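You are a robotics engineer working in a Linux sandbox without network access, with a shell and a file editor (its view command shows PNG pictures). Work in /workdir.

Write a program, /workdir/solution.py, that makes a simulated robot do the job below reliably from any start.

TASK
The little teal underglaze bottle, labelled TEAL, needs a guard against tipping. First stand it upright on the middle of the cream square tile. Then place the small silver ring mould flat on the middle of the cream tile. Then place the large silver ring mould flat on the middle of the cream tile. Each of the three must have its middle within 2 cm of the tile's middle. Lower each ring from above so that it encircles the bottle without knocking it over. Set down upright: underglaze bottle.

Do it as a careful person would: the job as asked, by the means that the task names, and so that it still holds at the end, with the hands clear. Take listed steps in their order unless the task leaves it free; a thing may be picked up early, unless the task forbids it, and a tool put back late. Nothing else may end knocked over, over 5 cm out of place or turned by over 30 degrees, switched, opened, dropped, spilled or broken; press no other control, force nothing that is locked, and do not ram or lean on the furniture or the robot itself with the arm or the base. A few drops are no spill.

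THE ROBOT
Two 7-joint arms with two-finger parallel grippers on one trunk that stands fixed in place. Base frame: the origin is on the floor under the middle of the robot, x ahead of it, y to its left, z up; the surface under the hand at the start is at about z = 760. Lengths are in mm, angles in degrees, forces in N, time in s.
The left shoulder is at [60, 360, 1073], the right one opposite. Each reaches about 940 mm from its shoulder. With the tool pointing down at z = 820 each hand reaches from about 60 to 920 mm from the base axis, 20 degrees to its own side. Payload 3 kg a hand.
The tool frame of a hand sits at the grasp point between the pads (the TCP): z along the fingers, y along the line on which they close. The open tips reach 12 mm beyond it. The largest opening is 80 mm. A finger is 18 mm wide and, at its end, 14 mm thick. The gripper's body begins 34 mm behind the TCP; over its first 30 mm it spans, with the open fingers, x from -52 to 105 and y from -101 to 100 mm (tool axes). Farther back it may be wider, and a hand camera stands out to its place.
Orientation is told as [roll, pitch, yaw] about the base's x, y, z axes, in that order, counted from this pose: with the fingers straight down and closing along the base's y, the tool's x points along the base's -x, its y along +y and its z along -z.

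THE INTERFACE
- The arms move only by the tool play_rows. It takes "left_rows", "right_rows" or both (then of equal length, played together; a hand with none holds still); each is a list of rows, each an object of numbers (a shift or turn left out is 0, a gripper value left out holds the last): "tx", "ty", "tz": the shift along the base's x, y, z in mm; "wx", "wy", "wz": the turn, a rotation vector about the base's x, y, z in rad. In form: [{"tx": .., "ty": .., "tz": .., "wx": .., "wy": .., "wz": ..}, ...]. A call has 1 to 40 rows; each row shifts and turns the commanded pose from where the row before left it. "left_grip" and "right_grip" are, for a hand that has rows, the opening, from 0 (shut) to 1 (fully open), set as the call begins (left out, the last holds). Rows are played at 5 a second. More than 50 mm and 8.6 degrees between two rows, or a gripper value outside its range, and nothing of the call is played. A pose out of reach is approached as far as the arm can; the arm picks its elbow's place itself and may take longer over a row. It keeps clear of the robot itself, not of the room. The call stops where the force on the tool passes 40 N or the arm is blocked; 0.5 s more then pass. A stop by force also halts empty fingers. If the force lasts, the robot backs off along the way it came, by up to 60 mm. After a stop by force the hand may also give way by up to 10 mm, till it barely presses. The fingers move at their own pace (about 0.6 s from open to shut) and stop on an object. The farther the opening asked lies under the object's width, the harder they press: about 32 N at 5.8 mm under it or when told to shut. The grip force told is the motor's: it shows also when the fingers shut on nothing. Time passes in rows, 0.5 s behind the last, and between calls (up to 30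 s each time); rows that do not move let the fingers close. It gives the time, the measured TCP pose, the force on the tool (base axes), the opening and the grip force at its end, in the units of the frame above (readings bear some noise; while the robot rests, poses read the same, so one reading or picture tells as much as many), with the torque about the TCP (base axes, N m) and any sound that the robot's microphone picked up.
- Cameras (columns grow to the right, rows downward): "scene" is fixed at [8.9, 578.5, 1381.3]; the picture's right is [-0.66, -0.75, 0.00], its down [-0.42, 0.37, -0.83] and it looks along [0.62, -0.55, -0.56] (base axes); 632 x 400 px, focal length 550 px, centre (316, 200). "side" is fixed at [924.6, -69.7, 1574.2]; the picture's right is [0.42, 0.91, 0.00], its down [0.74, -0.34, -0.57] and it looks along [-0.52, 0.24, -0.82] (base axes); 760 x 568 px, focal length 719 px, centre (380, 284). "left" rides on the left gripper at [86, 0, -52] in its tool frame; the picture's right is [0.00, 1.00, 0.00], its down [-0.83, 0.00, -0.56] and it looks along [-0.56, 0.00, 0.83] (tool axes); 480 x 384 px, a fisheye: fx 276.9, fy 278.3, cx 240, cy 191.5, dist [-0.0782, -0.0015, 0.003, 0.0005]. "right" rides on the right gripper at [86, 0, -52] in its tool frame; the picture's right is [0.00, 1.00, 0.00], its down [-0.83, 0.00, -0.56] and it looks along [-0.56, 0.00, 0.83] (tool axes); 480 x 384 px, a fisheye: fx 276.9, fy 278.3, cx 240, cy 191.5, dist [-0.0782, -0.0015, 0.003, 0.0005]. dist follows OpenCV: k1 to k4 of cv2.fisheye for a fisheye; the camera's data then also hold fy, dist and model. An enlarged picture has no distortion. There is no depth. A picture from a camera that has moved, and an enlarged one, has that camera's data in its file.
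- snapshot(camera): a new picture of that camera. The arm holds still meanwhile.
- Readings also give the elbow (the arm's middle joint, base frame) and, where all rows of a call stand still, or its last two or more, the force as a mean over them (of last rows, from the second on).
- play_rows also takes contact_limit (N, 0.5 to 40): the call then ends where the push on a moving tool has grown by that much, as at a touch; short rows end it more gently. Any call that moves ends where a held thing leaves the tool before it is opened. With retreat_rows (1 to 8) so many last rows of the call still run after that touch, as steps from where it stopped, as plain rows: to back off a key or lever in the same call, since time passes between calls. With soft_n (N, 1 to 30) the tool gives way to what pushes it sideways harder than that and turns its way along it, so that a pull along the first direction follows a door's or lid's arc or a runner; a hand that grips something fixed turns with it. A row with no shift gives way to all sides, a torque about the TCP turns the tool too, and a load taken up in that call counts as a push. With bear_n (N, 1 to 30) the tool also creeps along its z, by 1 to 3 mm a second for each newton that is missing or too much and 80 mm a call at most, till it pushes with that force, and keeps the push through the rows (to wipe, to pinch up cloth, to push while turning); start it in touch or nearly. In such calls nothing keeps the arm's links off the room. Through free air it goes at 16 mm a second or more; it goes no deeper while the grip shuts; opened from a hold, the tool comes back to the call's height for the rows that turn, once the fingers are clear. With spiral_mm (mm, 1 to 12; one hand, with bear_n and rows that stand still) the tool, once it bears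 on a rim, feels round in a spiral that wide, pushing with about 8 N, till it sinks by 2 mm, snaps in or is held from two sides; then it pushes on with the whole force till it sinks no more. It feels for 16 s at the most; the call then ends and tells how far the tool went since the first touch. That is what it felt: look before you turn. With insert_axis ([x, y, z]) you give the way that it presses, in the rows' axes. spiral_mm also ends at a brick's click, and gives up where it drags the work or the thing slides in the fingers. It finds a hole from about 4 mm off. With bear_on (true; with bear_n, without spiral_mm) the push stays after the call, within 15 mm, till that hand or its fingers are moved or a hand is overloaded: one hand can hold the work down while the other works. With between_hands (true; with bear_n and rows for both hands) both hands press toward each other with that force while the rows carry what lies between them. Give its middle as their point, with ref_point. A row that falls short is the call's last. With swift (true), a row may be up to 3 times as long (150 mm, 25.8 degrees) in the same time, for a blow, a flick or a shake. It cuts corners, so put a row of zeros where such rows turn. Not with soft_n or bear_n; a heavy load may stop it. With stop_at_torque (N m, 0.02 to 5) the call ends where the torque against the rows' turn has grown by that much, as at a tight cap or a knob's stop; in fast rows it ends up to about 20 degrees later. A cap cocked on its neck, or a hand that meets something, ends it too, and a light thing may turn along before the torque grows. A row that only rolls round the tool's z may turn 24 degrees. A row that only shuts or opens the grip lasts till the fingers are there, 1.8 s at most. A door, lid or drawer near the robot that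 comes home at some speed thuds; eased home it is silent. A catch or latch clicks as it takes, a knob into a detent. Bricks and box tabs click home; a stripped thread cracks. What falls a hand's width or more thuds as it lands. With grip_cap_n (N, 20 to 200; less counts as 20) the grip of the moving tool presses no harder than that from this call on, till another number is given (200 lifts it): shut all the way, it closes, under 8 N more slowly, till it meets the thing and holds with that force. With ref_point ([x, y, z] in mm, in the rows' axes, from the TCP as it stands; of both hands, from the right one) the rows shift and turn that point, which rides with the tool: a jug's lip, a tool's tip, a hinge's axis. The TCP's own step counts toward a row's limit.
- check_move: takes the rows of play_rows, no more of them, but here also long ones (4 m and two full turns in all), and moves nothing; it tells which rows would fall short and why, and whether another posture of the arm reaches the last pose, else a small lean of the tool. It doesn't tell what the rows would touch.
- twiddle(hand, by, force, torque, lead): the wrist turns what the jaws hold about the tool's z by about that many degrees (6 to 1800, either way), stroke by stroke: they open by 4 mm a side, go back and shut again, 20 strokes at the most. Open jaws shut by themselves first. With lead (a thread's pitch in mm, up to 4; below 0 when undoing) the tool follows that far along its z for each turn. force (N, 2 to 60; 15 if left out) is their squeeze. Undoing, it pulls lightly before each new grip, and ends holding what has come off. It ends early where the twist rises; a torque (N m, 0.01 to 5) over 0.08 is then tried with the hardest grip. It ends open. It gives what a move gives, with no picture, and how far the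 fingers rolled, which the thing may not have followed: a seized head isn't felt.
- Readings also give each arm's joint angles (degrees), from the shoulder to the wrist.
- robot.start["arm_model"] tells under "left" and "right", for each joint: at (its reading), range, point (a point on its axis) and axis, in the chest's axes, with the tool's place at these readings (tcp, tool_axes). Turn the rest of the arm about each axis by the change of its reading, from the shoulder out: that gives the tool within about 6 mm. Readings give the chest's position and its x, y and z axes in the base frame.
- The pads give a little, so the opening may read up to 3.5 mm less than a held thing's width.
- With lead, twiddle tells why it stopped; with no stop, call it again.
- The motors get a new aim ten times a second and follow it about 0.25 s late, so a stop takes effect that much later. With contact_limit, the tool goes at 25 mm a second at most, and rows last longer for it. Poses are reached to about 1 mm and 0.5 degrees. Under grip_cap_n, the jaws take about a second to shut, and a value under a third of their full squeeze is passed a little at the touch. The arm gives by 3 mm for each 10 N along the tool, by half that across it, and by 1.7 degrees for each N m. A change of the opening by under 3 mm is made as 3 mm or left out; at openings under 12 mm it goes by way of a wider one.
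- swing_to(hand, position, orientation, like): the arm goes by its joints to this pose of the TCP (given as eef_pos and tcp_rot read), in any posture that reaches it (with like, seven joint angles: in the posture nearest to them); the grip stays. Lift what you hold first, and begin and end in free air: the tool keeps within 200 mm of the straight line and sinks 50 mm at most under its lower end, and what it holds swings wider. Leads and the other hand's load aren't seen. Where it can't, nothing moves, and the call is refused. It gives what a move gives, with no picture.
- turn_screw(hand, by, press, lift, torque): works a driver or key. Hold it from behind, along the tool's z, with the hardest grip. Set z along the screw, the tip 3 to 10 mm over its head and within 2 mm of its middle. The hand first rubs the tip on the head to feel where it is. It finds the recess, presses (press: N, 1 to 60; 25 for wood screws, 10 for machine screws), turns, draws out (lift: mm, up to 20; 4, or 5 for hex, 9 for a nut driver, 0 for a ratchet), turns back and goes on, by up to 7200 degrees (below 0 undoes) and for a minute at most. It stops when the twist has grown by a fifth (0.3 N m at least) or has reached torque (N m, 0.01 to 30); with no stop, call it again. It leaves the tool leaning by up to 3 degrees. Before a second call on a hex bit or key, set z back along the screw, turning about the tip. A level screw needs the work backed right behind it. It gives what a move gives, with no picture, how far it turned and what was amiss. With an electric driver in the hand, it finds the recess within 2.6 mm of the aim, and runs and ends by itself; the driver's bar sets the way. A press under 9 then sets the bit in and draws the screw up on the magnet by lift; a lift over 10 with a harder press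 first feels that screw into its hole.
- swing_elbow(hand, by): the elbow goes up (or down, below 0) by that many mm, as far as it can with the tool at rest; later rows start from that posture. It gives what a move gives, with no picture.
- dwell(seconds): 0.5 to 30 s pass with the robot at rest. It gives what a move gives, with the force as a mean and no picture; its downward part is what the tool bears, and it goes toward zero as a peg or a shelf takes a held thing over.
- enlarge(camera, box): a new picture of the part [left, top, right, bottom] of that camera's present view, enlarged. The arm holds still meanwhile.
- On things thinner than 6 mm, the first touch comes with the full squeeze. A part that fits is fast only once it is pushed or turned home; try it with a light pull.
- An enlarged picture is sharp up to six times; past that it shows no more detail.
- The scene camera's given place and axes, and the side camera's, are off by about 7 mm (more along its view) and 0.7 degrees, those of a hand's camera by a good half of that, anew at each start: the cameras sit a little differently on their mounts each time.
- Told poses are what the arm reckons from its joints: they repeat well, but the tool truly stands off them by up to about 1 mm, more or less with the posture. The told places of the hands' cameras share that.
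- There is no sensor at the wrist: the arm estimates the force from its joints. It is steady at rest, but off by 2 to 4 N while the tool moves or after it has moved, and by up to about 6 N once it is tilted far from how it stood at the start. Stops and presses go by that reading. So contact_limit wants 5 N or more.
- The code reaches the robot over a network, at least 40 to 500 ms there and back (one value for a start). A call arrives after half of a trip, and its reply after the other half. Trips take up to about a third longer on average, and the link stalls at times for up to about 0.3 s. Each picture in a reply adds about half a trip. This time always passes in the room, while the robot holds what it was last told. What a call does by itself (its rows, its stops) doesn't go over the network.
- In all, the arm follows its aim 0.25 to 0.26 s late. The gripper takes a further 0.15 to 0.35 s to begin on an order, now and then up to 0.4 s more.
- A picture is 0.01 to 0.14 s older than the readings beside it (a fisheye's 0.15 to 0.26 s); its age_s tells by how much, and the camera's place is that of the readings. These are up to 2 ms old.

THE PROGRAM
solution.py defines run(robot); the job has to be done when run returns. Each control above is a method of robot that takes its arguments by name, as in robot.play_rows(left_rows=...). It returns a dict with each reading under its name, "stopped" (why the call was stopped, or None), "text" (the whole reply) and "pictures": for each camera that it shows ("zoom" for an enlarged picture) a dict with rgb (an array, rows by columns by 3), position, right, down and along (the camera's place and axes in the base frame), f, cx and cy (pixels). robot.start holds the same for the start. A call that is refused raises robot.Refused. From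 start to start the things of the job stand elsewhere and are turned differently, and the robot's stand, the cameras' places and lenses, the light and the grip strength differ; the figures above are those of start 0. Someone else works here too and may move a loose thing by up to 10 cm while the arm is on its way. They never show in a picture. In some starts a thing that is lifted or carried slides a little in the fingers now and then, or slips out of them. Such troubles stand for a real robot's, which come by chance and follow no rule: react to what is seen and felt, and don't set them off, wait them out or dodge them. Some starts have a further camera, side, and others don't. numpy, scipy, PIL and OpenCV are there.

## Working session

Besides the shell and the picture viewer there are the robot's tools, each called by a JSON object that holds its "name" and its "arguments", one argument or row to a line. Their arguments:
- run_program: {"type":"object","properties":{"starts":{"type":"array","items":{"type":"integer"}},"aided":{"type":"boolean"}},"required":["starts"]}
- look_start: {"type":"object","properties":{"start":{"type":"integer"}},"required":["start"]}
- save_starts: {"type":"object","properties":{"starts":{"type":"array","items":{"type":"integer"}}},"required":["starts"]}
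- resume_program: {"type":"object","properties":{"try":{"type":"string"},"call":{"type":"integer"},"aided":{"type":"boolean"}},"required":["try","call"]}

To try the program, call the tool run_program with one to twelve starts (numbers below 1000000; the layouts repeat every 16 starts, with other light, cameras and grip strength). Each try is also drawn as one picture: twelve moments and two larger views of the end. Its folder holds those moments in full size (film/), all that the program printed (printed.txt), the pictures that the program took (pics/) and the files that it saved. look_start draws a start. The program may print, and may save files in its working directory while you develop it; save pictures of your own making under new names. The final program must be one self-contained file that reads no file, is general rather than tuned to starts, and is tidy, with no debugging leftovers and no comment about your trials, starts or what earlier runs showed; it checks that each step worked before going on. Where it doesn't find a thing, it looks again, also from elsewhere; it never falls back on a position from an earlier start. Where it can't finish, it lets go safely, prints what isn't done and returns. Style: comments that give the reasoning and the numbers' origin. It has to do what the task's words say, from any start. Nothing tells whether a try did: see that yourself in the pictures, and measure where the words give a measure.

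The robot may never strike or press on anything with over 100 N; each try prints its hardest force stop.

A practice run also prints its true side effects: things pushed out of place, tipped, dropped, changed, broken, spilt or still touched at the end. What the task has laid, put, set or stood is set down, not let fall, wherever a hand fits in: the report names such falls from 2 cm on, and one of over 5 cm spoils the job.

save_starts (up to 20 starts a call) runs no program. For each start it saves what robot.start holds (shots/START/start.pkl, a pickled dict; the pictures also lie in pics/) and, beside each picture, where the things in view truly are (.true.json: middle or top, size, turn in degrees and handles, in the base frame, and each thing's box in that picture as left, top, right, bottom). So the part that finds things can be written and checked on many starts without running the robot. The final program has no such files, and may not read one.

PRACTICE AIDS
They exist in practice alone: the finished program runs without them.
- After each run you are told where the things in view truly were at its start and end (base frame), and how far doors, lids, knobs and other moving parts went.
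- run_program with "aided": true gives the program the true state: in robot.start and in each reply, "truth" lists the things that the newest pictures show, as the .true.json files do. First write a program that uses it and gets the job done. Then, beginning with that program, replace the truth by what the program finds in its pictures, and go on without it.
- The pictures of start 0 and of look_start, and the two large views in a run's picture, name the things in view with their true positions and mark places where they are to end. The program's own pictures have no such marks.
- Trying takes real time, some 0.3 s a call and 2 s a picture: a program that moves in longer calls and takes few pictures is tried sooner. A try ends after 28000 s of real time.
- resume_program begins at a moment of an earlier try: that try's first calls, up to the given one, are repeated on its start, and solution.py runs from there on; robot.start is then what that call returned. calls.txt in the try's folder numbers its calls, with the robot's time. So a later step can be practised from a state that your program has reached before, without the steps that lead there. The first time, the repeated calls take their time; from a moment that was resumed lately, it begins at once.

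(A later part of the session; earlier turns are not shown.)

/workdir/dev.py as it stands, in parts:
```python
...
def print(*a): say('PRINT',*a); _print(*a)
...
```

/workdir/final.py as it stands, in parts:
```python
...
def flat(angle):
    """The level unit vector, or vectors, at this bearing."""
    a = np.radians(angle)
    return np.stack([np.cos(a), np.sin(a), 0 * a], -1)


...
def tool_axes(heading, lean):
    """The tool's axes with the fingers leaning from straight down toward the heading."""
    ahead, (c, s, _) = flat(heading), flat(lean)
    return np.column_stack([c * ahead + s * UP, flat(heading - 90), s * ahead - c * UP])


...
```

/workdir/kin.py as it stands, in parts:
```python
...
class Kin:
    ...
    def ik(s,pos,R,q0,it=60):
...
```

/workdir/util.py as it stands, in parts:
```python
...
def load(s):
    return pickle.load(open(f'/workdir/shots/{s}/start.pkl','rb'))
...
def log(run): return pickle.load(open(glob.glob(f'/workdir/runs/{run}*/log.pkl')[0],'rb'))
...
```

{"name": "run_program", "arguments": {
  "starts": [64,65,67,68],
  "aided": true
}}

```text
start 64: the program ran to its end; ended at 508 s after 229 calls; force stops 0; side effects: none; picture: runs/018_start64/film.png
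truly, at the start (base frame, mm): underglaze bottle middle [600.0, 120.0, 798.0], turned 180.0 degrees; bisque tile face top [613.0, -81.0, 769.0], turned -72.0 degrees; small ring mould middle [539.0, 39.0, 776.0], turned -45.0 degrees; bisque tile middle [613.0, -81.0, 764.0], turned -68.0 degrees; large ring mould middle [586.0, 363.0, 776.0], turned -52.0 degrees; bottle cap middle [600.0, 120.0, 829.0], turned 180.0 degrees; stirring stick middle [829.0, 270.0, 853.0], turned -177.0 degrees; glaze jar lid middle [830.0, 420.0, 844.0], turned -90.0 degrees; glaze brush middle [821.0, 280.0, 854.0], turned -174.0 degrees; calliper leg middle [579.0, -347.0, 766.0], turned to 0.0 degrees (shut 0.0, open 60.0); glaze jar middle [830.0, 420.0, 804.0], turned -90.0 degrees; unfired clay bowl middle [870.0, -150.0, 787.0], turned -180.0 degrees; brush beaker middle [850.0, 280.0, 808.0], turned -180.0 degrees; calliper wing nut middle [505.0, -370.0, 774.0], turned to 0.0 degrees (shut 0.0, open 180.0); wooden callipers middle [593.0, -388.0, 769.0], turned -180.0 degrees; banding wheel top middle [860.0, 60.0, 817.0], turned to 0.0 degrees (shut 0.0, open 360.0)
truly, at the end (base frame, mm): underglaze bottle middle [612.0, -85.0, 807.0], turned 160.0 degrees; bisque tile face top [613.0, -81.0, 769.0], turned -72.0 degrees; small ring mould middle [614.0, -84.0, 785.0], turned -46.0 degrees; bisque tile middle [613.0, -81.0, 764.0], turned -68.0 degrees; large ring mould middle [614.0, -85.0, 785.0], turned 1.0 degrees; calliper wing nut middle [505.0, -370.0, 774.0], turned to 0.0 degrees (shut 0.0, open 180.0); rubber stamp middle [560.0, -550.0, 795.0], turned -90.0 degrees; wooden callipers middle [593.0, -388.0, 769.0], turned -180.0 degrees; wine glass middle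 [770.0, -460.0, 857.0], turned -180.0 degrees; calliper leg middle [579.0, -347.0, 766.0], turned to 0.0 degrees (shut 0.0, open 60.0); lid middle [900.0, -360.0, 1047.0], turned -100.0 degrees; glaze jar lid middle [830.0, 420.0, 844.0], turned -90.0 degrees; ink pad lid middle [545.0, -680.0, 777.0], turned to -0.0 degrees (shut 0.0, open 150.0); ink pad middle [550.0, -680.0, 767.0], turned -180.0 degrees; stirring stick middle [829.0, 270.0, 853.0], turned -177.0 degrees; glaze brush middle [821.0, 280.0, 854.0], turned -174.0 degrees
truly, parts that move: calliper leg turns from 0 (shut) to 60 (open) degrees: 0 at the start, 0 to 0 on the way, 0 at the end; calliper wing nut turns from 0 (shut) to 180 (open) degrees: 0 at the start, 0 to 0 on the way, 0 at the end; banding wheel top turns from 0 (shut) to 360 (open) degrees: 0 at the start, 0 to 0 on the way, 0 at the end; ink pad lid turns from 0 (shut) to 150 (open) degrees: -0 at the start, -0 to -0 on the way, -0 at the end
Looking again: injected.
Looking again: the left arm stopped: stopped in row 6 (left hand): the held thing left the tool; the commanded pose is now the measured one.
Done: the bottle stands on the tile inside both rings.

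start 65: the program ran to its end; ended at 545 s after 272 calls; force stops 0; side effects: none; picture: runs/018_start65/film.png
truly, at the start (base frame, mm): underglaze bottle middle [650.0, 70.0, 798.0], turned 180.0 degrees; bisque tile face top [555.0, 107.0, 769.0], turned -88.0 degrees; small ring mould middle [632.0, -188.0, 776.0], turned -87.0 degrees; bisque tile middle [555.0, 107.0, 764.0], turned -84.0 degrees; large ring mould middle [720.0, 231.0, 776.0], turned 154.0 degrees; calliper leg middle [629.0, -397.0, 766.0], turned to 0.0 degrees (shut 0.0, open 60.0); calliper wing nut middle [555.0, -420.0, 774.0], turned to 0.0 degrees (shut 0.0, open 180.0); bottle cap middle [650.0, 70.0, 829.0], turned 180.0 degrees; wooden callipers middle [643.0, -438.0, 769.0], turned 180.0 degrees; unfired clay bowl middle [920.0, -200.0, 787.0], turned 180.0 degrees; wine glass middle [820.0, -510.0, 857.0], turned 180.0 degrees; lid middle [950.0, -410.0, 1047.0], turned -100.0 degrees; banding wheel top middle [910.0, 10.0, 817.0], turned to 0.0 degrees (shut 0.0, open 360.0); glaze jar lid middle [880.0, 370.0, 844.0], turned -90.0 degrees; white wine bottle middle [950.0, -410.0, 908.0], turned -100.0 degrees; rubber stamp middle [610.0, -600.0, 795.0], turned -90.0 degrees
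truly, at the end (base frame, mm): underglaze bottle middle [555.0, 108.0, 807.0], turned 175.0 degrees; bisque tile face top [555.0, 107.0, 769.0], turned -88.0 degrees; small ring mould middle [554.0, 107.0, 785.0], turned -61.0 degrees; bisque tile middle [555.0, 107.0, 764.0], turned -84.0 degrees; large ring mould middle [720.0, 231.0, 776.0], turned 154.0 degrees; calliper wing nut middle [555.0, -420.0, 774.0], turned to 0.0 degrees (shut 0.0, open 180.0); calliper leg middle [629.0, -397.0, 766.0], turned to 0.0 degrees (shut 0.0, open 60.0); wooden callipers middle [643.0, -438.0, 769.0], turned 180.0 degrees; rubber stamp middle [610.0, -600.0, 795.0], turned -90.0 degrees; wine glass middle [820.0, -510.0, 857.0], turned 180.0 degrees; bottle cap middle [555.0, 108.0, 838.0], turned 175.0 degrees; lid middle [950.0, -410.0, 1047.0], turned -100.0 degrees; glaze jar lid middle [880.0, 370.0, 844.0], turned -90.0 degrees; ink pad lid middle [595.0, -730.0, 777.0], turned to -0.0 degrees (shut 0.0, open 150.0); ink pad middle [600.0, -730.0, 767.0], turned 180.0 degrees
truly, parts that move: calliper leg turns from 0 (shut) to 60 (open) degrees: 0 at the start, 0 to 0 on the way, 0 at the end; calliper wing nut turns from 0 (shut) to 180 (open) degrees: 0 at the start, 0 to 0 on the way, 0 at the end; banding wheel top turns from 0 (shut) to 360 (open) degrees: 0 at the start, 0 to 0 on the way, 0 at the end; ink pad lid turns from 0 (shut) to 150 (open) degrees: -0 at the start, -0 to -0 on the way, -0 at the end
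Looking again: injected.
Looking again: the right arm stopped: out of reach.
Looking again: the right arm stopped: out of reach.
Looking again: the right arm stopped: out of reach.
Looking again: the hand met something on its way down to the large ring.
Looking again: the right arm stopped: out of reach.
Looking again: the right arm stopped: out of reach.
Not done: large ring.

start 67: the program ran to its end; ended at 443 s after 197 calls; force stops 0; side effects: none; picture: runs/018_start67/film.png
truly, at the start (base frame, mm): underglaze bottle middle [600.0, 70.0, 798.0], turned 180.0 degrees; bisque tile face top [596.0, -62.0, 769.0], turned 133.0 degrees; small ring mould middle [622.0, -303.0, 776.0], turned -73.0 degrees; bisque tile middle [596.0, -62.0, 764.0], turned 137.0 degrees; large ring mould middle [626.0, 287.0, 776.0], turned -101.0 degrees; bottle cap middle [600.0, 70.0, 829.0], turned 180.0 degrees; calliper leg middle [579.0, -397.0, 766.0], turned to 0.0 degrees (shut 0.0, open 60.0); wine glass middle [770.0, -510.0, 857.0], turned 180.0 degrees; unfired clay bowl middle [870.0, -200.0, 787.0], turned 180.0 degrees; white wine bottle middle [900.0, -410.0, 908.0], turned -100.0 degrees; calliper wing nut middle [505.0, -420.0, 774.0], turned to 0.0 degrees (shut 0.0, open 180.0); wooden callipers middle [593.0, -438.0, 769.0], turned 180.0 degrees; stirring stick middle [829.0, 220.0, 853.0], turned -177.0 degrees; glaze brush middle [821.0, 230.0, 854.0], turned -174.0 degrees; banding wheel top middle [860.0, 10.0, 817.0], turned to 0.0 degrees (shut 0.0, open 360.0); brush beaker middle [850.0, 230.0, 808.0], turned 180.0 degrees
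truly, at the end (base frame, mm): underglaze bottle middle [598.0, -60.0, 807.0], turned 164.0 degrees; bisque tile face top [596.0, -62.0, 769.0], turned 133.0 degrees; small ring mould middle [597.0, -59.0, 785.0], turned -40.0 degrees; bisque tile middle [596.0, -62.0, 764.0], turned 137.0 degrees; large ring mould middle [596.0, -58.0, 785.0], turned -132.0 degrees; calliper wing nut middle [505.0, -420.0, 774.0], turned to 0.0 degrees (shut 0.0, open 180.0); calliper leg middle [579.0, -397.0, 766.0], turned to 0.0 degrees (shut 0.0, open 60.0); wooden callipers middle [593.0, -438.0, 769.0], turned 180.0 degrees; wine glass middle [770.0, -510.0, 857.0], turned 180.0 degrees; rubber stamp middle [560.0, -600.0, 795.0], turned -90.0 degrees; lid middle [900.0, -410.0, 1047.0], turned -100.0 degrees; glaze jar lid middle [830.0, 370.0, 844.0], turned -90.0 degrees; glaze jar middle [830.0, 370.0, 804.0], turned -90.0 degrees; ink pad lid middle [545.0, -730.0, 777.0], turned to -0.0 degrees (shut 0.0, open 150.0); white wine bottle middle [900.0, -410.0, 908.0], turned -100.0 degrees; ink pad middle [550.0, -730.0, 767.0], turned 180.0 degrees
truly, parts that move: calliper leg turns from 0 (shut) to 60 (open) degrees: 0 at the start, 0 to 0 on the way, 0 at the end; calliper wing nut turns from 0 (shut) to 180 (open) degrees: 0 at the start, 0 to 0 on the way, 0 at the end; banding wheel top turns from 0 (shut) to 360 (open) degrees: 0 at the start, 0 to 7.8 on the way, 2.1 at the end; ink pad lid turns from 0 (shut) to 150 (open) degrees: -0 at the start, -0 to -0 on the way, -0 at the end
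Looking again: the left arm stopped: out of reach.
Looking again: the left arm stopped: out of reach.
Done: the bottle stands on the tile inside both rings.

start 68: the program ran to its end; ended at 618 s after 283 calls; force stops 0; side effects: none; picture: runs/018_start68/film.png
truly, at the start (base frame, mm): underglaze bottle middle [650.0, 120.0, 798.0], turned 180.0 degrees; bisque tile face top [656.0, 2.0, 769.0], turned -135.0 degrees; small ring mould middle [569.0, -238.0, 776.0], turned -110.0 degrees; bisque tile middle [656.0, 2.0, 764.0], turned -131.0 degrees; large ring mould middle [558.0, 200.0, 776.0], turned 70.0 degrees; calliper leg middle [629.0, -347.0, 766.0], turned to 0.0 degrees (shut 0.0, open 60.0); bottle cap middle [650.0, 120.0, 829.0], turned 180.0 degrees; calliper wing nut middle [555.0, -370.0, 774.0], turned to 0.0 degrees (shut 0.0, open 180.0); wooden callipers middle [643.0, -388.0, 769.0], turned 180.0 degrees; wine glass middle [820.0, -460.0, 857.0], turned 180.0 degrees; white wine bottle middle [950.0, -360.0, 908.0], turned -100.0 degrees; unfired clay bowl middle [920.0, -150.0, 787.0], turned 180.0 degrees; rubber stamp middle [610.0, -550.0, 795.0], turned -90.0 degrees; wine glass middle [940.0, -540.0, 857.0], turned 180.0 degrees; banding wheel top middle [910.0, 60.0, 817.0], turned to 0.0 degrees (shut 0.0, open 360.0)
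truly, at the end (base frame, mm): underglaze bottle middle [657.0, 3.0, 807.0], turned 174.0 degrees; bisque tile face top [656.0, 2.0, 769.0], turned -135.0 degrees; small ring mould middle [658.0, 5.0, 785.0], turned -92.0 degrees; bisque tile middle [656.0, 2.0, 764.0], turned -131.0 degrees; large ring mould middle [657.0, 4.0, 785.0], turned 57.0 degrees; calliper wing nut middle [555.0, -370.0, 774.0], turned to 0.0 degrees (shut 0.0, open 180.0); rubber stamp middle [610.0, -550.0, 795.0], turned -90.0 degrees; wooden callipers middle [643.0, -388.0, 769.0], turned 180.0 degrees; calliper leg middle [629.0, -347.0, 766.0], turned to 0.0 degrees (shut 0.0, open 60.0); wine glass middle [820.0, -460.0, 857.0], turned 180.0 degrees; ink pad lid middle [595.0, -680.0, 777.0], turned to -0.0 degrees (shut 0.0, open 150.0); ink pad middle [600.0, -680.0, 767.0], turned 180.0 degrees; glaze jar lid middle [880.0, 420.0, 844.0], turned -90.0 degrees; lid middle [950.0, -360.0, 1047.0], turned -100.0 degrees
truly, parts that move: calliper leg turns from 0 (shut) to 60 (open) degrees: 0 at the start, 0 to 0 on the way, 0 at the end; calliper wing nut turns from 0 (shut) to 180 (open) degrees: 0 at the start, 0 to 0 on the way, 0 at the end; banding wheel top turns from 0 (shut) to 360 (open) degrees: 0 at the start, 0 to 0 on the way, 0 at the end; ink pad lid turns from 0 (shut) to 150 (open) degrees: -0 at the start, -0 to -0 on the way, -0 at the end
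Looking again: injected.
Looking again: the right arm stopped: out of reach.
Looking again: the right arm stopped: out of reach.
Looking again: the right arm stopped: out of reach.
Looking again: the right arm stopped: out of reach.
Done: the bottle stands on the tile inside both rings.
```

```bash
cd /workdir && for s in 64 65 67 68; do echo "== $s"; grep -n -A200 -E "INJECTED|Looking again: the left arm stopped: out" runs/018_start$s/full.txt | head -42 | cut -c1-210; done
```

```text
== 64
37:INJECTED large ring 125
38-PRINT Looking again: injected.
39-327s c153 #50 survey t[613,-78,760]d[0,3,0] 0.65/1.0 | b[613,-84,769]d[1,1,0] 0.65/0.9 | l[666,186,796]t90y125d[-3,-1,2]T90 0.47/0.9 | s[615,-83,769]d[1,1,0] 0.76/0.5 open ['l']
40-stand_up large ring [[0.2, 124.6], [inf, -235.4]]
41-   #51 look_closely NOT large ring
42-   #52 look_closely l[668,187,796]t90y125d[-1,0,2]T90 0.56/0.9
43-   #52 hold l[668,187,796]t90y125d[1,2,2]T90 0.00/0.0 in [1,-1,-28] w 67.0 F [-1,-1,-1]
44-   #53 hold l[668,185,813]t90y125d[0,0,1]T90 0.68/0.7 in [2,0,-30] w 67.0 F [-1,-1,-1]
45-   stop: row 6 (left hand): the held thing left the tool; the commanded pose is
46-PRINT Looking again: the left arm stopped: stopped in row 6 (left hand): the held thing left the tool; the commanded pose is now the measured one.
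47-420s c191 #61 survey t[613,-78,760]d[0,3,0] 0.65/1.0 | b[613,-84,769]d[1,1,0] 0.65/0.9 | l[661,215,760]d[2,3,0] 0.56/1.0 | s[615,-83,769]d[1,1,0] 0.76/0.5 open ['l']
48-move large ring left 1 26 1 cost 0.0 None
49-   #62 look_closely l[659,214,760]d[0,2,0] 0.84/1.0
50-   #63 pick l[659,213,760]d[0,1,0] 0.76/1.0
51-   #63 hold l[659,213,760]d[0,0,0] 0.76/1.0 in [4,-1,-27] w 69.1 F [0,0,3]
52-   #64 hold l[659,213,778]d[0,1,0] 0.70/1.0 in [4,0,-27] w 69.1 F [0,-1,2]
53-   carry [19,19,19,19,19,18,18,18,18,18,18,46,93,106,106,106,106] max 106 bow -60
54-   #65 hold l[614,-82,866]d[0,1,0] 0.77/1.0 in [5,0,-27] w 69.1 F [-1,-1,2]
55-   #65 aim_at_goal b[613,-83,769]d[1,2,0] 0.84/0.0
56-   #65 aim_at_goal s[615,-82,769]d[1,2,0] 0.72/0.0
57-   stop: row 21 (left hand): touch; the commanded pose now lies on the row's li
58-   lowered gap -0.0 l[615,-83,769]d[0,1,0] 0.00/0.0
59-   #66 look_closely t[614,-79,760]d[1,2,0] 0.66/0.7
60-   #66 look_closely b[613,-83,769]d[1,2,0] 0.70/1.0
61-   #66 look_closely s[615,-82,769]d[1,2,0] 0.76/0.2
62-   #66 look_closely l[614,-83,769]d[0,2,0] 0.79/0.3
63-507s c229 #74 survey t[614,-79,760]d[1,2,0] 0.66/0.7 | b[613,-83,769]d[1,2,0] 0.70/1.0 | l[614,-83,769]d[0,2,0] 0.79/0.3 | s[615,-82,769]d[1,2,0] 0.76/0.2 open []
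64-PRINT Done: the bottle stands on the tile inside both rings.
== 65
9:INJECTED teal bottle 39
10-PRINT Looking again: injected.
11-148s c79 #24 survey t[556,109,760]d[1,2,0] 0.67/1.0 | b[671,62,778]t90y37d[0,1,0]T90 0.49/0.6 | l[719,233,760]d[-1,2,0] 0.56/1.0 | s[633,-188,760]d[1,0,0] 0.56/1.0 open ['b', 's', 'l']
12-stand_up teal bottle [[4.9, 37.5], [inf, 37.5]]
13-   #25 look_closely b[672,62,778]t90y38d[1,1,0]T90 0.49/0.6
14-   #25 hold b[672,62,778]t90y38d[1,2,0]T91 0.00/0.0 in [-1,1,-45] w 33.4 F [1,-1,-1]
15-   #26 hold b[672,61,795]t90y38d[1,1,0]T91 0.69/0.9 in [-1,0,-45] w 33.4 F [1,-1,-3]
16-   carry [16,18,19,20,21,22,23,24,24,24,24,24,24,24,24,23,23,22,21] max 24 bow 0
17-   stop: row 5 (left hand): touch; the commanded pose now lies on the row's lin
18-   lowered gap 0.5 b[707,68,762]t4d[1,1,1]T4 0.00/0.0
19-PRINT Looking again: the right arm stopped: out of reach.
20-261s c132 #40 survey t[556,109,760]d[1,2,0] 0.67/1.0 | b[708,71,760]d[2,2,0] 0.45/0.6 | l[719,232,760]d[-1,1,0] 0.56/1.0 | s[633,-187,760]d[1,1,0] 0.56/1.0 open ['b', 's', 'l']
21-move teal bottle left 1 16 13 cost 0.0 None
22-   #41 look_closely b[706,70,760]d[0,1,0] 0.62/0.8
23-   #42 pick b[707,70,760]d[1,1,0] 0.72/1.0
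24-   #42 hold b[707,70,760]d[1,1,0] 0.72/1.0 in [5,0,-45] w 33.6 F [1,-2,-1]
25-   #43 hold b[706,70,778]d[1,1,0] 0.77/0.0 in [5,0,-45] w 33.6 F [1,-2,-2]
26-   carry [18,18,18,18,18,18,27,27,27,27,27,27,27,27,27] max 27 bow 0
27-   #44 hold b[556,109,787]d[0,1,0] 0.86/0.0 in [5,1,-45] w 33.6 F [2,-2,0]
28-   #44 aim_at_goal t[555,109,760]d[0,2,0] 0.72/1.0
29-   stop: row 5 (left hand): touch; the commanded pose now lies on the row's lin
30-   lowered gap -0.2 b[554,110,769]d[1,2,0] 0.00/0.0
31-   #45 look_closely t[555,108,760]d[0,1,0] 0.67/1.0
32-   #45 look_closely b[555,109,769]d[1,1,0] 0.58/0.8
33-PRINT Looking again: the right arm stopped: out of reach.
34-359s c183 #58 survey t[555,108,760]d[0,1,0] 0.67/1.0 | b[555,109,769]d[1,1,0] 0.58/0.8 | l[720,232,760]d[0,1,0] 0.55/1.0 | s[633,-188,760]d[1,0,0] 0.57/1.0 open ['s', 'l']
35-move small ring right 1 -23 3 cost 0.0 None
36-   #59 look_closely s[633,-188,760]d[1,0,0] 0.78/1.0
37-   #60 pick s[632,-188,760]d[0,0,0] 0.81/1.0
38-   #60 hold s[632,-188,760]d[0,0,0] 0.81/1.0 in [5,0,-27] w 49.0 F [1,0,2]
39-   #61 hold s[632,-187,778]d[0,1,0] 0.67/1.0 in [5,1,-28] w 49.0 F [0,0,0]
40-   carry [19,19,19,19,19,19,19,19,45,45,57,67,95,95,107,107,107] max 107 bow -90
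41-   #62 hold s[556,109,867]d[1,0,1] 0.74/1.0 in [5,0,-28] w 49.0 F [2,-1,0]
42-   #62 aim_at_goal b[554,109,769]d[0,1,0] 0.60/0.0
43-   stop: row 21 (right hand): touch; the commanded pose now lies on the row's l
44-   lowered gap -0.1 s[555,108,769]d[0,0,0] 0.00/0.0
45-   #63 look_closely t[555,108,760]d[0,1,0] 0.71/1.0
46-   #63 look_closely b[555,109,769]d[1,1,0] 0.64/0.8
47-   #63 look_closely s[555,108,769]d[1,1,0] 0.72/0.5
48-PRINT Looking again: the right arm stopped: out of reach.
49-467s c235 #76 survey t[555,108,760]d[0,1,0] 0.71/1.0 | b[555,109,769]d[1,1,0] 0.64/0.8 | l[720,232,760]d[0,1,0] 0.54/1.0 | s[555,108,769]d[1,1,0] 0.72/0.5 open ['l']
50-move large ring left 1 14 13 cost 0.5 None
== 67
11:PRINT Looking again: the left arm stopped: out of reach.
12:PRINT Looking again: the left arm stopped: out of reach.
13-   carry [79,33,35,36,38,39,40,41,41,42,42,42,42,42,42,41,40,39] max 79 bow 0
14-   stop: row 5 (left hand): touch; the commanded pose now lies on the row's lin
15-   stop: row 2 (left hand): touch; the commanded pose now lies on the row's lin
16-   lowered gap 4.8 b[670,70,765]d[-2,-1,4]T3 0.00/0.0
17-186s c83 #25 survey t[598,-61,760]d[2,1,0] 0.62/1.0 | b[672,74,760]d[0,1,0] 0.45/0.6 | l[628,289,760]d[2,2,0] 0.59/1.0 | s[621,-302,760]d[-1,1,0] 0.63/1.0 open ['b', 's', 'l']
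18-move teal bottle left 1 15 2 cost 0.0 None
19-   #26 look_closely b[673,74,760]d[1,1,0] 0.63/0.7
20-   #27 pick b[672,73,760]d[0,0,0] 0.71/-0.0
21-   #27 hold b[672,73,760]d[0,-1,0] 0.71/-0.0 in [5,-1,-46] w 33.6 F [-4,-1,3]
22-   #28 hold b[671,74,777]d[0,0,-1] 0.76/0.0 in [4,0,-46] w 33.6 F [-3,-1,0]
23-   carry [19,19,19,19,19,19,28,28,28,28,28,28,28,28,28,28,28] max 28 bow 0
24-   #29 hold b[598,-59,788]d[0,0,0] 0.78/0.0 in [4,1,-46] w 33.6 F [-3,1,0]
25-   #29 aim_at_goal t[597,-60,760]d[1,2,0] 0.72/1.0
26-   lowered gap -0.4 b[598,-59,769]d[0,1,0] 0.00/0.0
27-   #30 look_closely t[597,-61,760]d[1,1,0] 0.66/1.0
28-   #30 look_closely b[599,-60,769]d[1,0,0] 0.63/0.7
29-268s c121 #38 survey t[597,-61,760]d[1,1,0] 0.66/1.0 | b[599,-60,769]d[1,0,0] 0.63/0.7 | l[628,291,760]d[2,4,0] 0.57/1.0 | s[621,-301,760]d[-1,2,0] 0.63/1.0 open ['s', 'l']
30-move small ring right 1 -44 -11 cost 1.5 None
31-   #39 look_closely s[620,-303,760]d[-2,0,0] 0.74/1.0
32-   #40 pick s[621,-304,760]d[-1,-1,0] 0.83/1.0
33-   #40 hold s[621,-304,760]d[-2,-2,0] 0.83/1.0 in [5,-1,-27] w 49.0 F [2,0,-1]
34-   #41 hold s[622,-303,778]d[0,0,0] 0.70/1.0 in [5,0,-27] w 49.0 F [1,1,-2]
35-   carry [18,18,18,18,18,18,18,43,43,43,93,106,106,106,106] max 106 bow 60
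36-   #42 hold s[600,-60,864]d[0,-1,-1] 0.73/1.0 in [6,-1,-30] w 49.0 F [2,0,-3]
37-   #42 aim_at_goal b[597,-61,769]d[-1,-1,0] 0.71/0.0
38-   stop: row 20 (right hand): touch; the commanded pose now lies on the row's l
39-   lowered gap -0.7 s[597,-61,768]d[0,-1,-1] 0.00/0.0
40-   #43 look_closely t[595,-63,760]d[-1,-1,0] 0.66/1.0
41-   #43 look_closely b[598,-61,769]d[0,-1,0] 0.60/0.9
42-   #43 look_closely s[597,-60,769]d[0,-1,0] 0.72/0.5
43-354s c159 #51 survey t[595,-63,760]d[-1,-1,0] 0.66/1.0 | b[598,-61,769]d[0,-1,0] 0.60/0.9 | l[628,291,760]d[2,4,0] 0.58/1.0 | s[597,-60,769]d[0,-1,0] 0.72/0.5 open ['l']
44-move large ring left 1 33 2 cost 0.0 None
45-   #52 look_closely l[626,287,760]d[0,0,0] 0.85/1.0
46-   #53 pick l[626,287,760]d[0,0,0] 0.78/1.0
47-   #53 hold l[626,287,760]d[1,-1,0] 0.78/1.0 in [4,-1,-28] w 67.2 F [-3,0,2]
48-   #54 hold l[625,288,778]d[0,0,1] 0.70/1.0 in [4,0,-28] w 67.2 F [-2,1,0]
49-   carry [19,19,19,19,19,19,19,29,43,93,107,107,107] max 107 bow -30
50-   #55 hold l[597,-60,867]d[0,-1,0] 0.72/1.0 in [4,0,-28] w 67.2 F [-2,0,-1]
51-   #55 aim_at_goal b[598,-60,769]d[0,0,0] 0.90/0.0
52-   #55 aim_at_goal s[595,-58,769]d[-2,1,0] 0.64/0.3
== 68
10:INJECTED teal bottle 30
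11-PRINT Looking again: injected.
12-162s c79 #24 survey t[655,3,760]d[-1,1,0] 0.59/1.0 | b[689,109,778]t90y29d[2,1,0]T90 0.46/0.6 | l[558,202,760]d[0,2,0] 0.56/1.0 | s[567,-237,760]d[-2,1,0] 0.63/1.0 open ['b', 's', 'l']
13-stand_up teal bottle [[8.0, 29.0], [inf, 29.0]]
14-   #25 look_closely b[686,109,778]t90y29d[-1,0,0]T90 0.46/0.7
15-   #25 hold b[686,109,778]t90y29d[-1,0,0]T91 0.00/0.0 in [-3,0,-45] w 33.4 F [-2,-1,2]
16-   #26 hold b[687,109,795]t90y29d[0,0,0]T91 0.69/0.0 in [-1,0,-45] w 33.4 F [-1,0,1]
17-   carry [15,17,18,19,20,21,22,22,23,23,23,23,23,23,23,22,22,21,20] max 23 bow 0
18-   stop: row 5 (left hand): the arm was blocked (forearm on something outside);
19-   stop: row 2 (left hand): the arm was blocked (forearm on something outside);
20-   lowered gap 6.4 b[710,146,767]t4d[1,1,0]T4 0.00/0.0
21-PRINT Looking again: the right arm stopped: out of reach.
22-290s c131 #39 survey t[655,3,760]d[-1,1,0] 0.58/1.0 | b[710,148,760]d[1,2,0] 0.47/0.7 | l[557,201,760]d[-1,1,0] 0.55/1.0 | s[567,-237,760]d[-2,1,0] 0.64/1.0 open ['b', 's', 'l']
23-move teal bottle left 1 22 9 cost 0.0 None
24-   #40 look_closely b[709,147,760]d[0,1,0] 0.56/0.9
25-   #41 pick b[709,147,760]d[0,1,0] 0.70/-0.0
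26-   #41 hold b[709,147,760]d[0,0,0] 0.70/-0.0 in [4,-1,-44] w 33.4 F [-1,0,0]
27-   #42 hold b[709,147,778]d[0,-1,0] 0.75/0.0 in [4,-1,-44] w 33.4 F [-2,0,-2]
28-   carry [18,17,17,17,17,17,26,26,26,26,26,26,26,26,26,26,26] max 26 bow 0
29-   #43 hold b[655,4,786]d[0,0,0] 0.83/0.0 in [4,-1,-43] w 33.4 F [-1,1,-2]
30-   #43 aim_at_goal t[656,3,760]d[0,1,0] 0.69/1.0
31-   stop: row 5 (left hand): touch; the commanded pose now lies on the row's lin
32-   lowered gap 0.1 b[657,3,769]d[0,0,0] 0.00/0.0
33-   #44 look_closely t[655,2,760]d[-1,0,0] 0.65/1.0
34-   #44 look_closely b[657,4,769]d[0,1,0] 0.59/0.8
35-PRINT Looking again: the right arm stopped: out of reach.
36-396s c182 #57 survey t[655,2,760]d[-1,0,0] 0.65/1.0 | b[657,4,769]d[0,1,0] 0.59/0.8 | l[558,201,760]d[0,1,0] 0.56/1.0 | s[567,-237,760]d[-2,1,0] 0.64/1.0 open ['s', 'l']
37-move small ring right 1 -26 -9 cost 0.0 None
38-   #58 look_closely s[569,-238,760]d[0,0,0] 0.78/1.0
39-   #59 pick s[569,-238,760]d[0,0,0] 0.81/1.0
40-   #59 hold s[569,-238,760]d[1,1,0] 0.81/1.0 in [5,1,-28] w 49.0 F [-1,0,1]
41-   #60 hold s[568,-240,779]d[0,-1,0] 0.72/1.0 in [5,-1,-28] w 49.0 F [0,-1,-1]
42-   carry [19,19,19,19,19,19,76,76,76,86,107,107,107,107] max 107 bow -60
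43-   #61 hold s[657,3,868]d[0,0,0] 0.76/1.0 in [6,-1,-28] w 49.0 F [-1,-1,1]
44-   #61 aim_at_goal b[657,4,769]d[0,1,0] 0.67/0.0
45-   lowered gap -0.2 s[658,4,769]d[0,0,0] 0.00/0.0
46-   #62 look_closely t[657,2,760]d[1,0,0] 0.65/1.0
47-   #62 look_closely b[657,3,769]d[0,0,0] 0.67/0.8
48-   #62 look_closely s[658,4,769]d[0,-1,0] 0.78/0.5
49-PRINT Looking again: the right arm stopped: out of reach.
50-508s c233 #75 survey t[657,2,760]d[1,0,0] 0.65/1.0 | b[657,3,769]d[0,0,0] 0.67/0.8 | l[558,201,760]d[0,1,0] 0.56/1.0 | s[658,4,769]d[0,-1,0] 0.78/0.5 open ['l']
51-move large ring left 1 22 9 cost 0.0 None
```

```bash
cd /workdir && ls runs/018_start65; sed -n 50,75p runs/018_start65/full.txt | cut -c1-200; head -5 runs/018_start65/calls.txt | cut -c1-300; python3 - <<'E'
import pickle,numpy as np
for s in (65,68):
    L=pickle.load(open(f'runs/018_start{s}/log.pkl','rb'))
    print(s)
    for i,l in enumerate(L):
        h=l['hand']; r=l['read']
        if (s==65 and h=='right' and i<50) or (s==68 and h=='left' and 8<i<34): print(i,l['call'],l['tag'],h,np.round(r[h+'_eef_pos']).astype(int),np.round(r[h+'_joint angles']).astype(int),np.round(r[h+'_elbow']).astype(int))
E
```

```text
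calls.txt
film
film.png
full.txt
log.pkl
pics
printed.txt
solution.py
move large ring left 1 14 13 cost 0.5 None
   #77 look_closely l[720,232,760]d[0,1,0] 0.83/1.0
   #78 pick l[720,231,760]d[0,0,0] 0.80/1.0
   stop: row 3 (left hand): the arm was blocked (forearm on something outside);
PRINT Looking again: the hand met something on its way down to the large ring.
PRINT Looking again: the right arm stopped: out of reach.
PRINT Looking again: the right arm stopped: out of reach.
PRINT Not done: large ring.
1 0.8 s play_rows
2 4.0 s swing_to
3 4.8 s play_rows
4 6.3 s play_rows
5 9.8 s swing_to
65
3 15 measure_camera right [ 700 -120 1080] [ 18  11   5 114 -80  31 -78] [ 193 -309 1367]
4 17 measure_camera right [ 730 -230 1080] [ 13  11   0 114 -79  30 -79] [ 198 -328 1367]
5 19 measure_camera right [ 690 -320 1080] [  9   3  -3 124 -83  30 -74] [ 159 -349 1384]
10 30 survey right [ 510 -119 1080] [  26  -17    4  145  -51   28 -102] [  46 -360 1399]
11 32 survey right [ 560  131 1080] [  34   15   14  108  -51   35 -106] [ 181 -255 1357]
12 34 survey right [ 710 -270 1080] [  12    7   -2  118  -48   30 -106] [ 181 -338 1376]
13 36 survey right [ 520 -430 1080] [  7 -25 -12 152 -59  34 -97] [   0 -384 1393]
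21 73 survey right [ 497 -157 1079] [  25  -22    2  150  -52   29 -101] [  21 -375 1397]
22 75 survey right [ 546   93 1080] [  33    9   13  116  -51   32 -105] [ 158 -275 1373]
23 77 survey right [ 697 -308 1080] [  12    5   -5  121  -50   30 -104] [ 166 -346 1381]
24 79 survey right [ 521 -430 1080] [  7 -25 -13 151 -59  34 -97] [   0 -386 1393]
31 111 survey right [ 510 -120 1080] [  27  -17    3  145  -52   28 -102] [  48 -362 1399]
32 113 survey right [ 559  122 1080] [  34   14   13  109  -50   34 -106] [ 176 -258 1361]
37 126 survey right [ 497 -158 1081] [  26  -22    2  150  -52   29 -101] [  20 -377 1397]
38 128 survey right [ 547   92 1081] [  33    9   12  115  -51   32 -105] [ 158 -275 1373]
39 130 survey right [ 697 -308 1080] [  12    5   -6  121  -50   30 -104] [ 166 -345 1381]
40 132 survey right [ 520 -431 1080] [  8 -26 -13 151 -59  34 -97] [  -1 -386 1393]
68
9 28 survey left [ 520  430 1080] [  7 -26 -12 152 -59  34 -97] [  -1  385 1393]
14 38 look_closely left [591 108 920] [  19   15   11  130 -107   38  -44] [ 205  293 1358]
15 40 pick left [625 114 850] [  18   28   10  122 -115   39  -37] [ 263  277 1315]
16 45 check_load left [644 119 822] [  18   33    9  118 -118   39  -35] [ 284  273 1294]
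17 65 survey left [ 496  158 1080] [ -12  -29   40  153  -18   19 -125] [ -26  288 1380]
18 67 survey left [ 547  -92 1080] [ -74  -18  115  119  -22   23 -122] [  95  215 1363]
19 69 survey left [ 696  308 1080] [-100  -15  104  124  -25   22 -120] [ 157  275 1373]
20 71 survey left [ 520  430 1080] [ -44  -33   40  156  -13   19 -129] [  13  240 1373]
25 81 look_closely left [631  91 920] [-83 -55 109 130 -17  -1 -94] [ 103   79 1233]
26 88 check_load left [725 131 802] [-141  -70  134   60   58   89 -156] [ 343  206 1126]
27 104 survey left [ 510  121 1078] [ -43  -58   76  144   59   32 -179] [ -73  126 1259]
28 106 survey left [ 561 -130 1078] [ -64  -59   95  107   56   37 -172] [  12   78 1230]
29 108 survey left [ 710  271 1078] [ -92  -57   92  117   57   35 -175] [ 151   97 1243]
30 110 survey left [ 520  431 1079] [ -71  -61   70  151   59   34 -180] [  48   86 1250]
32 117 survey left [ 497  158 1079] [ -42  -64   73  148   63   37 -182] [ -89  118 1234]
33 119 survey left [ 547  -92 1078] [ -58  -62   90  114   62   39 -177] [ -15   80 1223]
```

```bash
cd /workdir && sed -n 1,14p runs/018_start67/full.txt | cut -c1-200; grep -l check_move *.py; sed -n 1,60p kin.py; python3 - <<'E'
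import pickle,numpy as np
for s in (67,64,65):
    L=pickle.load(open(f'runs/018_start{s}/log.pkl','rb'))
    print(s)
    for i,l in enumerate(L):
        h=l['hand']; r=l['read']
        if h=='left' and ((s!=64 and 14<i<32) or (s==64 and 40<i<58)): print(i,l['call'],l['tag'],h,np.round(r[h+'_eef_pos']).astype(int),np.round(r[h+'_tcp_rot']).astype(int),np.round(r[h+'_joint angles']).astype(int),np.round(r[h+'_elbow']).astype(int))
E
```

```text
mount left [-0.7  0.9  5.4]
mount right [ 0.9  4.5 -6. ]
64s c36 #13 survey t[598,-60,760]d[2,2,0] 0.62/1.0 | b[602,71,760]d[2,1,0] 0.51/0.6 | l[628,291,760]d[2,4,0] 0.57/1.0 | s[621,-301,760]d[-1,2,0] 0.63/1.0 open ['b', 's', 'l']
move teal bottle left 1 12 2 cost 0.0 None
   #14 look_closely b[601,70,760]d[1,0,0] 0.66/0.8
   #15 pick b[600,70,760]d[0,0,0] 0.73/0.0
   #15 hold b[600,70,760]d[1,-1,0] 0.73/0.0 in [5,0,-46] w 33.6 F [-2,-2,2]
   #16 hold b[600,70,759]d[0,0,-1] 0.76/0.0 in [5,0,-65] w 32.9 F [-2,0,2]
   #17 hold b[600,70,778]d[0,0,-1] 0.72/0.0 in [5,0,-65] w 32.9 F [-2,-1,1]
   carry [38,38,38,38,38,38,38,38,38,38] max 38 bow 0
PRINT Looking again: the left arm stopped: out of reach.
PRINT Looking again: the left arm stopped: out of reach.
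   carry [79,33,35,36,38,39,40,41,41,42,42,42,42,42,42,41,40,39] max 79 bow 0
   stop: row 5 (left hand): touch; the commanded pose now lies on the row's lin
from util import *
from base import *
from scipy.optimize import least_squares
def rod(a,t):
    K=np.array([[0,-a[2],a[1]],[a[2],0,-a[0]],[-a[1],a[0],0]]); return np.eye(3)+np.sin(t)*K+(1-np.cos(t))*K@K
class Kin:
    def __init__(s,st,n):
        m=st['arm_model'][n]; s.at=np.array(m['at']); s.rng=np.array(m['range']); s.P=np.array(m['point'])+st['chest position']; s.A=np.array(m['axis']); s.A/=np.linalg.norm(s.A,axis=1)[:,None]
        s.t=np.array(m['tcp'])+st['chest position']; s.R=np.array(m['tool_axes']).T
    def fk(s,q):
        R=np.eye(3);t=np.zeros(3);P=[];A=[]
        for i in range(7):
            p=R@s.P[i]+t;a=R@s.A[i];P.append(p);A.append(a)
            Q=rod(a,np.radians(q[i]-s.at[i]));R=Q@R;t=Q@(t-p)+p
        return R@s.t+t,R@s.R,np.array(P),np.array(A)
    def ik(s,pos,R,q0,it=60):
        q=np.array(q0,float); q0=q.copy()
        for k in range(it):
            p,Rq,P,A=s.fk(q)
            e=np.r_[(pos-p)/300,Rot.from_matrix(R@Rq.T).as_rotvec()]
            J=np.vstack([np.cross(A,p-P).T/300,A.T])
            Ji=J.T@np.linalg.inv(J@J.T+1e-3*np.eye(6))
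            lim=np.clip(s.rng[:,0]+20-q,0,None)-np.clip(q-s.rng[:,1]+20,0,None)
            nul=np.radians(0.1*(q0-q)*np.array([0,0,1,0,0,0,0])+0.3*lim)*(k<it-10)
            dq=np.degrees(Ji@e+(np.eye(7)-Ji@J)@nul)
            dq*=min(1,15/(np.abs(dq).max()+1e-9))
            q=np.clip(q+dq,s.rng[:,0]+3,s.rng[:,1]-3)
        return q,np.linalg.norm(e)*300,P
if __name__=='__main__':
    st=load(0);K=Kin(st,'right')
    print(K.fk([-14.4, 38.2, 26.5, 124.1, -156.3, 39.0, -28.6]))
    for pos in [(506,-151),(560,-390),(650,-100),(810,-170),(650,70),(700,120),(650,170),(560,200),(604,319),(835,149)]:
        al=np.degrees(np.arctan2(pos[1]+360,pos[0]-60)); print(pos,'az',round(al),'r',round(np.hypot(pos[1]+360,pos[0]-60)))
        for fam,ds,seed in (('A',(-90,-70,-50,-30,-10,10),[0,40,0,110,-120,40,-50]),('B',(-10,10,30,50,70,90),[0,40,0,110,120,40,50]),('C',(-20,0,20),[0,40,0,90,0,-10,-180])):
            out=[]
            for d in ds:
                seed[0]=al
                q,e,P=K.ik(np.array([*pos,787.]),tool_axes(al+d,55),seed)
                out.append(f"{d}:"+('x' if e>1 else f"{q[2]:.0f},{q[3]:.0f},{q[4]:.0f},{q[5]:.0f},{q[6]:.0f} z{P[4][2]-760:.0f}"))
            print('  ',fam,' | '.join(out))
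67
15 40 pick left [577  65 850] [   0   55 -168] [  22   26   14  126 -111   44  -37] [ 247  263 1323]
16 45 check_load left [596  69 824] [   0   55 -168] [  22   31   13  122 -114   44  -35] [ 269  257 1302]
17 47 check_load left [596  69 843] [   0   55 -168] [  21   28   13  123 -112   43  -37] [ 258  262 1313]
18 69 survey left [ 479   95 1080] [   0   40 -177] [  28  -20    6  148  -50   27 -102] [  30  365 1398]
19 71 survey left [ 529 -156 1080] [  0  40 167] [  35   14   16  108  -52   34 -106] [ 175  252 1359]
20 73 survey left [ 680  245 1080] [   0   40 -156] [  13    3   -1  123  -50   29 -104] [ 157  339 1384]
21 75 survey left [ 520  430 1080] [   0   40 -136] [  6 -26 -11 152 -58  33 -98] [  -1  382 1393]
26 85 look_closely left [614  59 920] [   0   55 -165] [  21   21   14  122 -100   42  -48] [ 229  274 1339]
27 87 pick left [649  69 850] [   0   55 -165] [  21   33   11  114 -108   42  -42] [ 278  260 1295]
28 92 check_load left [668  73 823] [   0   55 -165] [  21   38   10  110 -110   41  -41] [ 296  256 1273]
29 94 check_load left [594 -60 834] [   0   55 -178] [  29   38   15  109 -110   43  -44] [ 274  216 1273]
30 103 look_closely left [537 -60 921] [   0   55 -178] [  30   22   18  121 -100   44  -49] [ 213  242 1336]
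31 107 survey left [ 510  121 1081] [   0   40 -173] [  26  -17    4  145  -52   28 -101] [  45  361 1399]
64
41 116 pick left [565 349 832] [   0   55 -140] [   2   19    8  141 -116   45  -24] [ 238  344 1346]
42 121 check_load left [580 361 805] [   0   55 -140] [   1   24    6  137 -120   46  -22] [ 266  347 1326]
43 139 survey left [ 495  158 1080] [   0   40 -170] [ -17  -32   46  154   -8   18 -132] [ -37  269 1371]
44 141 survey left [ 546  -92 1080] [  0  40 172] [ -70  -20  111  119  -16   21 -127] [  85  205 1359]
45 143 survey left [ 695  308 1080] [   0   40 -150] [ -97  -18  101  125  -20   20 -124] [ 154  260 1370]
46 145 survey left [ 519  430 1080] [   0   40 -136] [ -46  -34   42  156   -7   18 -133] [  13  229 1369]
51 155 look_closely left [611 161 920] [   0   55 -156] [-80 -55 106 139 -10  -5 -98] [  93   78 1235]
52 157 look_closely left [647 178 920] [   0   55 -156] [-88 -55 108 134 -12  -6 -99] [ 131   84 1233]
53 164 check_load left [652 209 819] [  0 -25 -55] [-125  -40  138  118   84   38 -104] [ 249  188 1276]
54 177 survey left [ 479   95 1080] [   0   40 -178] [ -22  -36   60  151   13   18 -148] [ -54  238 1354]
55 179 survey left [ 530 -155 1080] [  0  40 167] [ -67  -33  111  112   10   24 -145] [  55  150 1323]
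56 181 survey left [ 679  245 1080] [   0   40 -156] [ -84  -29   94  126    8   20 -144] [ 127  195 1347]
57 183 survey left [ 520  431 1080] [   0   40 -136] [ -56  -40   54  156   16   19 -149] [  22  185 1346]
65
15 40 pick left [626  64 850] [   0   55 -166] [  22   31   11  118 -108   43  -41] [ 267  257 1303]
16 45 check_load left [646  69 823] [   0   55 -166] [  22   36   10  113 -110   42  -39] [ 287  252 1282]
17 65 survey left [ 496  156 1082] [   0   40 -170] [ -12  -29   40  153  -18   19 -125] [ -26  289 1380]
18 67 survey left [ 547  -93 1081] [  0  40 172] [ -74  -18  116  118  -22   23 -123] [  96  215 1363]
19 69 survey left [ 696  308 1080] [   0   40 -150] [-100  -15  104  124  -25   22 -120] [ 156  273 1373]
20 71 survey left [ 520  429 1081] [   0   40 -136] [ -44  -33   39  156  -14   18 -128] [  11  241 1373]
25 81 look_closely left [613  48 921] [   0   55 -165] [-79 -55 110 129 -15  -1 -95] [  85   76 1232]
26 88 check_load left [707  89 802] [   0  -25 -142] [-136  -66  137   68   59   83 -148] [ 326  185 1147]
27 103 survey left [ 511  120 1080] [   0   40 -173] [ -42  -55   75  144   54   30 -176] [ -69  137 1273]
28 105 survey left [ 561 -130 1080] [  0  40 170] [ -64  -56   97  107   51   36 -170] [  17   84 1243]
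29 107 survey left [ 711  270 1080] [   0   40 -153] [ -92  -53   93  117   51   33 -172] [ 152  108 1260]
30 109 survey left [ 521  430 1080] [   0   39 -136] [ -70  -58   69  152   54   32 -176] [  44   97 1266]
```

View /workdir/runs/018_start67/film.png

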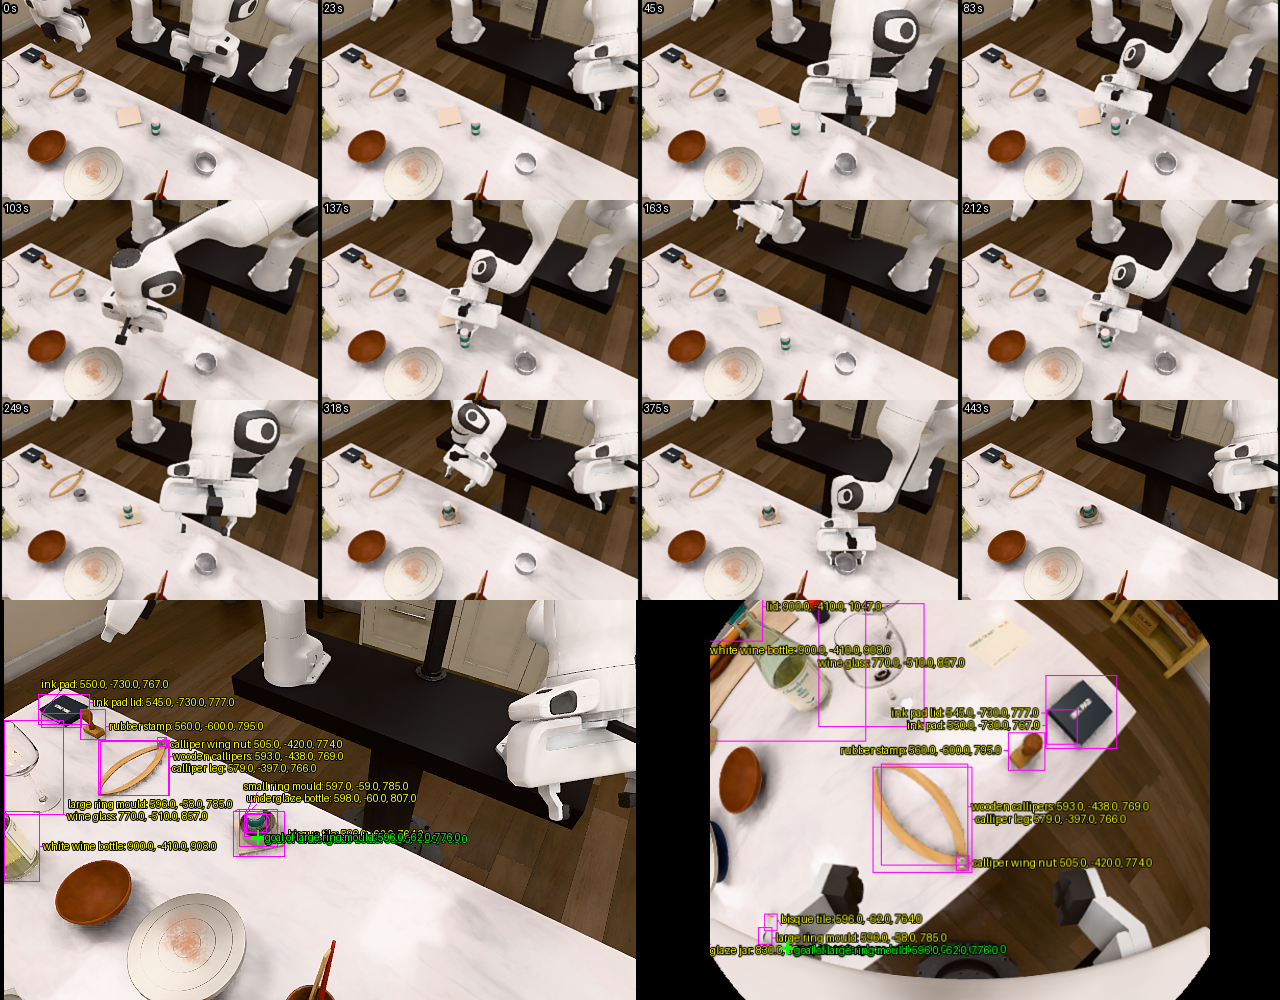

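```bash
cd /workdir && cat > t26.py <<'E'
from kin import *
import final as F
st=load(0);K=Kin(st,'left')
for tw in (-20,-10,0,15,30,60,90,120,150,180,210,240,270,290):
    row=[]
    for z in (783,853):
        q=[0,0,0,120,0,60,tw-180]; ok=[]
        for r in range(420,900,10):
            q,e,P=K.ik(np.array([60+r,360,z*1.]),F.tool_axes(tw,-25),q)
            if e<1: ok.append((r,q.round()))
        r,q=ok[-1]; w=np.hypot(*(np.array([r,0])+110*F.flat(tw)[:2]))
        row.append(f"z{z} {ok[0][0]}..{r} wrist {w:.0f} q{q[3:]}")
    print(tw,' | '.join(row))
E
python3 t26.py; grep -n "play_rows\|swing" runs/018_start67/calls.txt | sed -n 30,42p
```

```text
-20 z783 420..710 wrist 814 q[  38.  -24.   93. -192.] | z853 420..710 wrist 814 q[  42.  -25.   97. -192.]
-10 z783 420..710 wrist 819 q[  27.   -4.   97. -189.] | z853 420..710 wrist 819 q[  37.   -4.   98. -189.]
0 z783 420..700 wrist 810 q[  45.   -0.   90. -180.] | z853 420..710 wrist 820 q[  34.   -0.  100. -180.]
15 z783 420..710 wrist 817 q[  34.    6.   94. -168.] | z853 420..710 wrist 817 q[  40.    6.   97. -167.]
30 z783 420..720 wrist 817 q[  30.   11.   93. -155.] | z853 420..720 wrist 817 q[  38.   11.   95. -154.]
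60 z783 420..750 wrist 811 q[  36.   21.   83. -131.] | z853 420..750 wrist 811 q[  42.   20.   85. -130.]
90 z783 420..790 wrist 798 q[  40.   27.   69. -106.] | z853 420..800 wrist 808 q[  34.   26.   77. -103.]
120 z783 420..830 wrist 781 q[ 41.  30.  55. -79.] | z853 420..840 wrist 791 q[ 39.  28.  61. -76.]
150 z783 420..860 wrist 767 q[ 38.  24.  43. -45.] | z853 420..870 wrist 777 q[ 37.  23.  49. -43.]
180 z783 430..870 wrist 760 q[37. -0. 37.  0.] | z853 420..880 wrist 770 q[38. -0. 42.  0.]
210 z783 430..860 wrist 767 q[ 33. -66.  52.  52.] | z853 420..870 wrist 777 q[ 37. -20.  48.  42.]
240 z783 430..830 wrist 781 q[42.  5. 52. 69.] | z853 450..840 wrist 791 q[39. 13. 59. 65.]
270 z783 420..790 wrist 798 q[41. 18. 68. 94.] | z853 430..800 wrist 808 q[34. 27. 77. 91.]
290 z783 420..760 wrist 804 q[ 40.  36.  79. 107.] | z853 430..770 wrist 814 q[ 31.  40.  89. 107.]
48:48 95.2 s play_rows
49:49 97.8 s play_rows
50:50 102.8 s play_rows
51:51 107.2 s play_rows
52:52 111.9 s play_rows
53:53 120.5 s play_rows
54:54 124.9 s play_rows
55:55 127.9 s play_rows
56:56 132.4 s play_rows
57:57 137.1 s play_rows
58:58 138.9 s play_rows
59:59 140.2 s play_rows
60:60 141.8 s play_rows
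```

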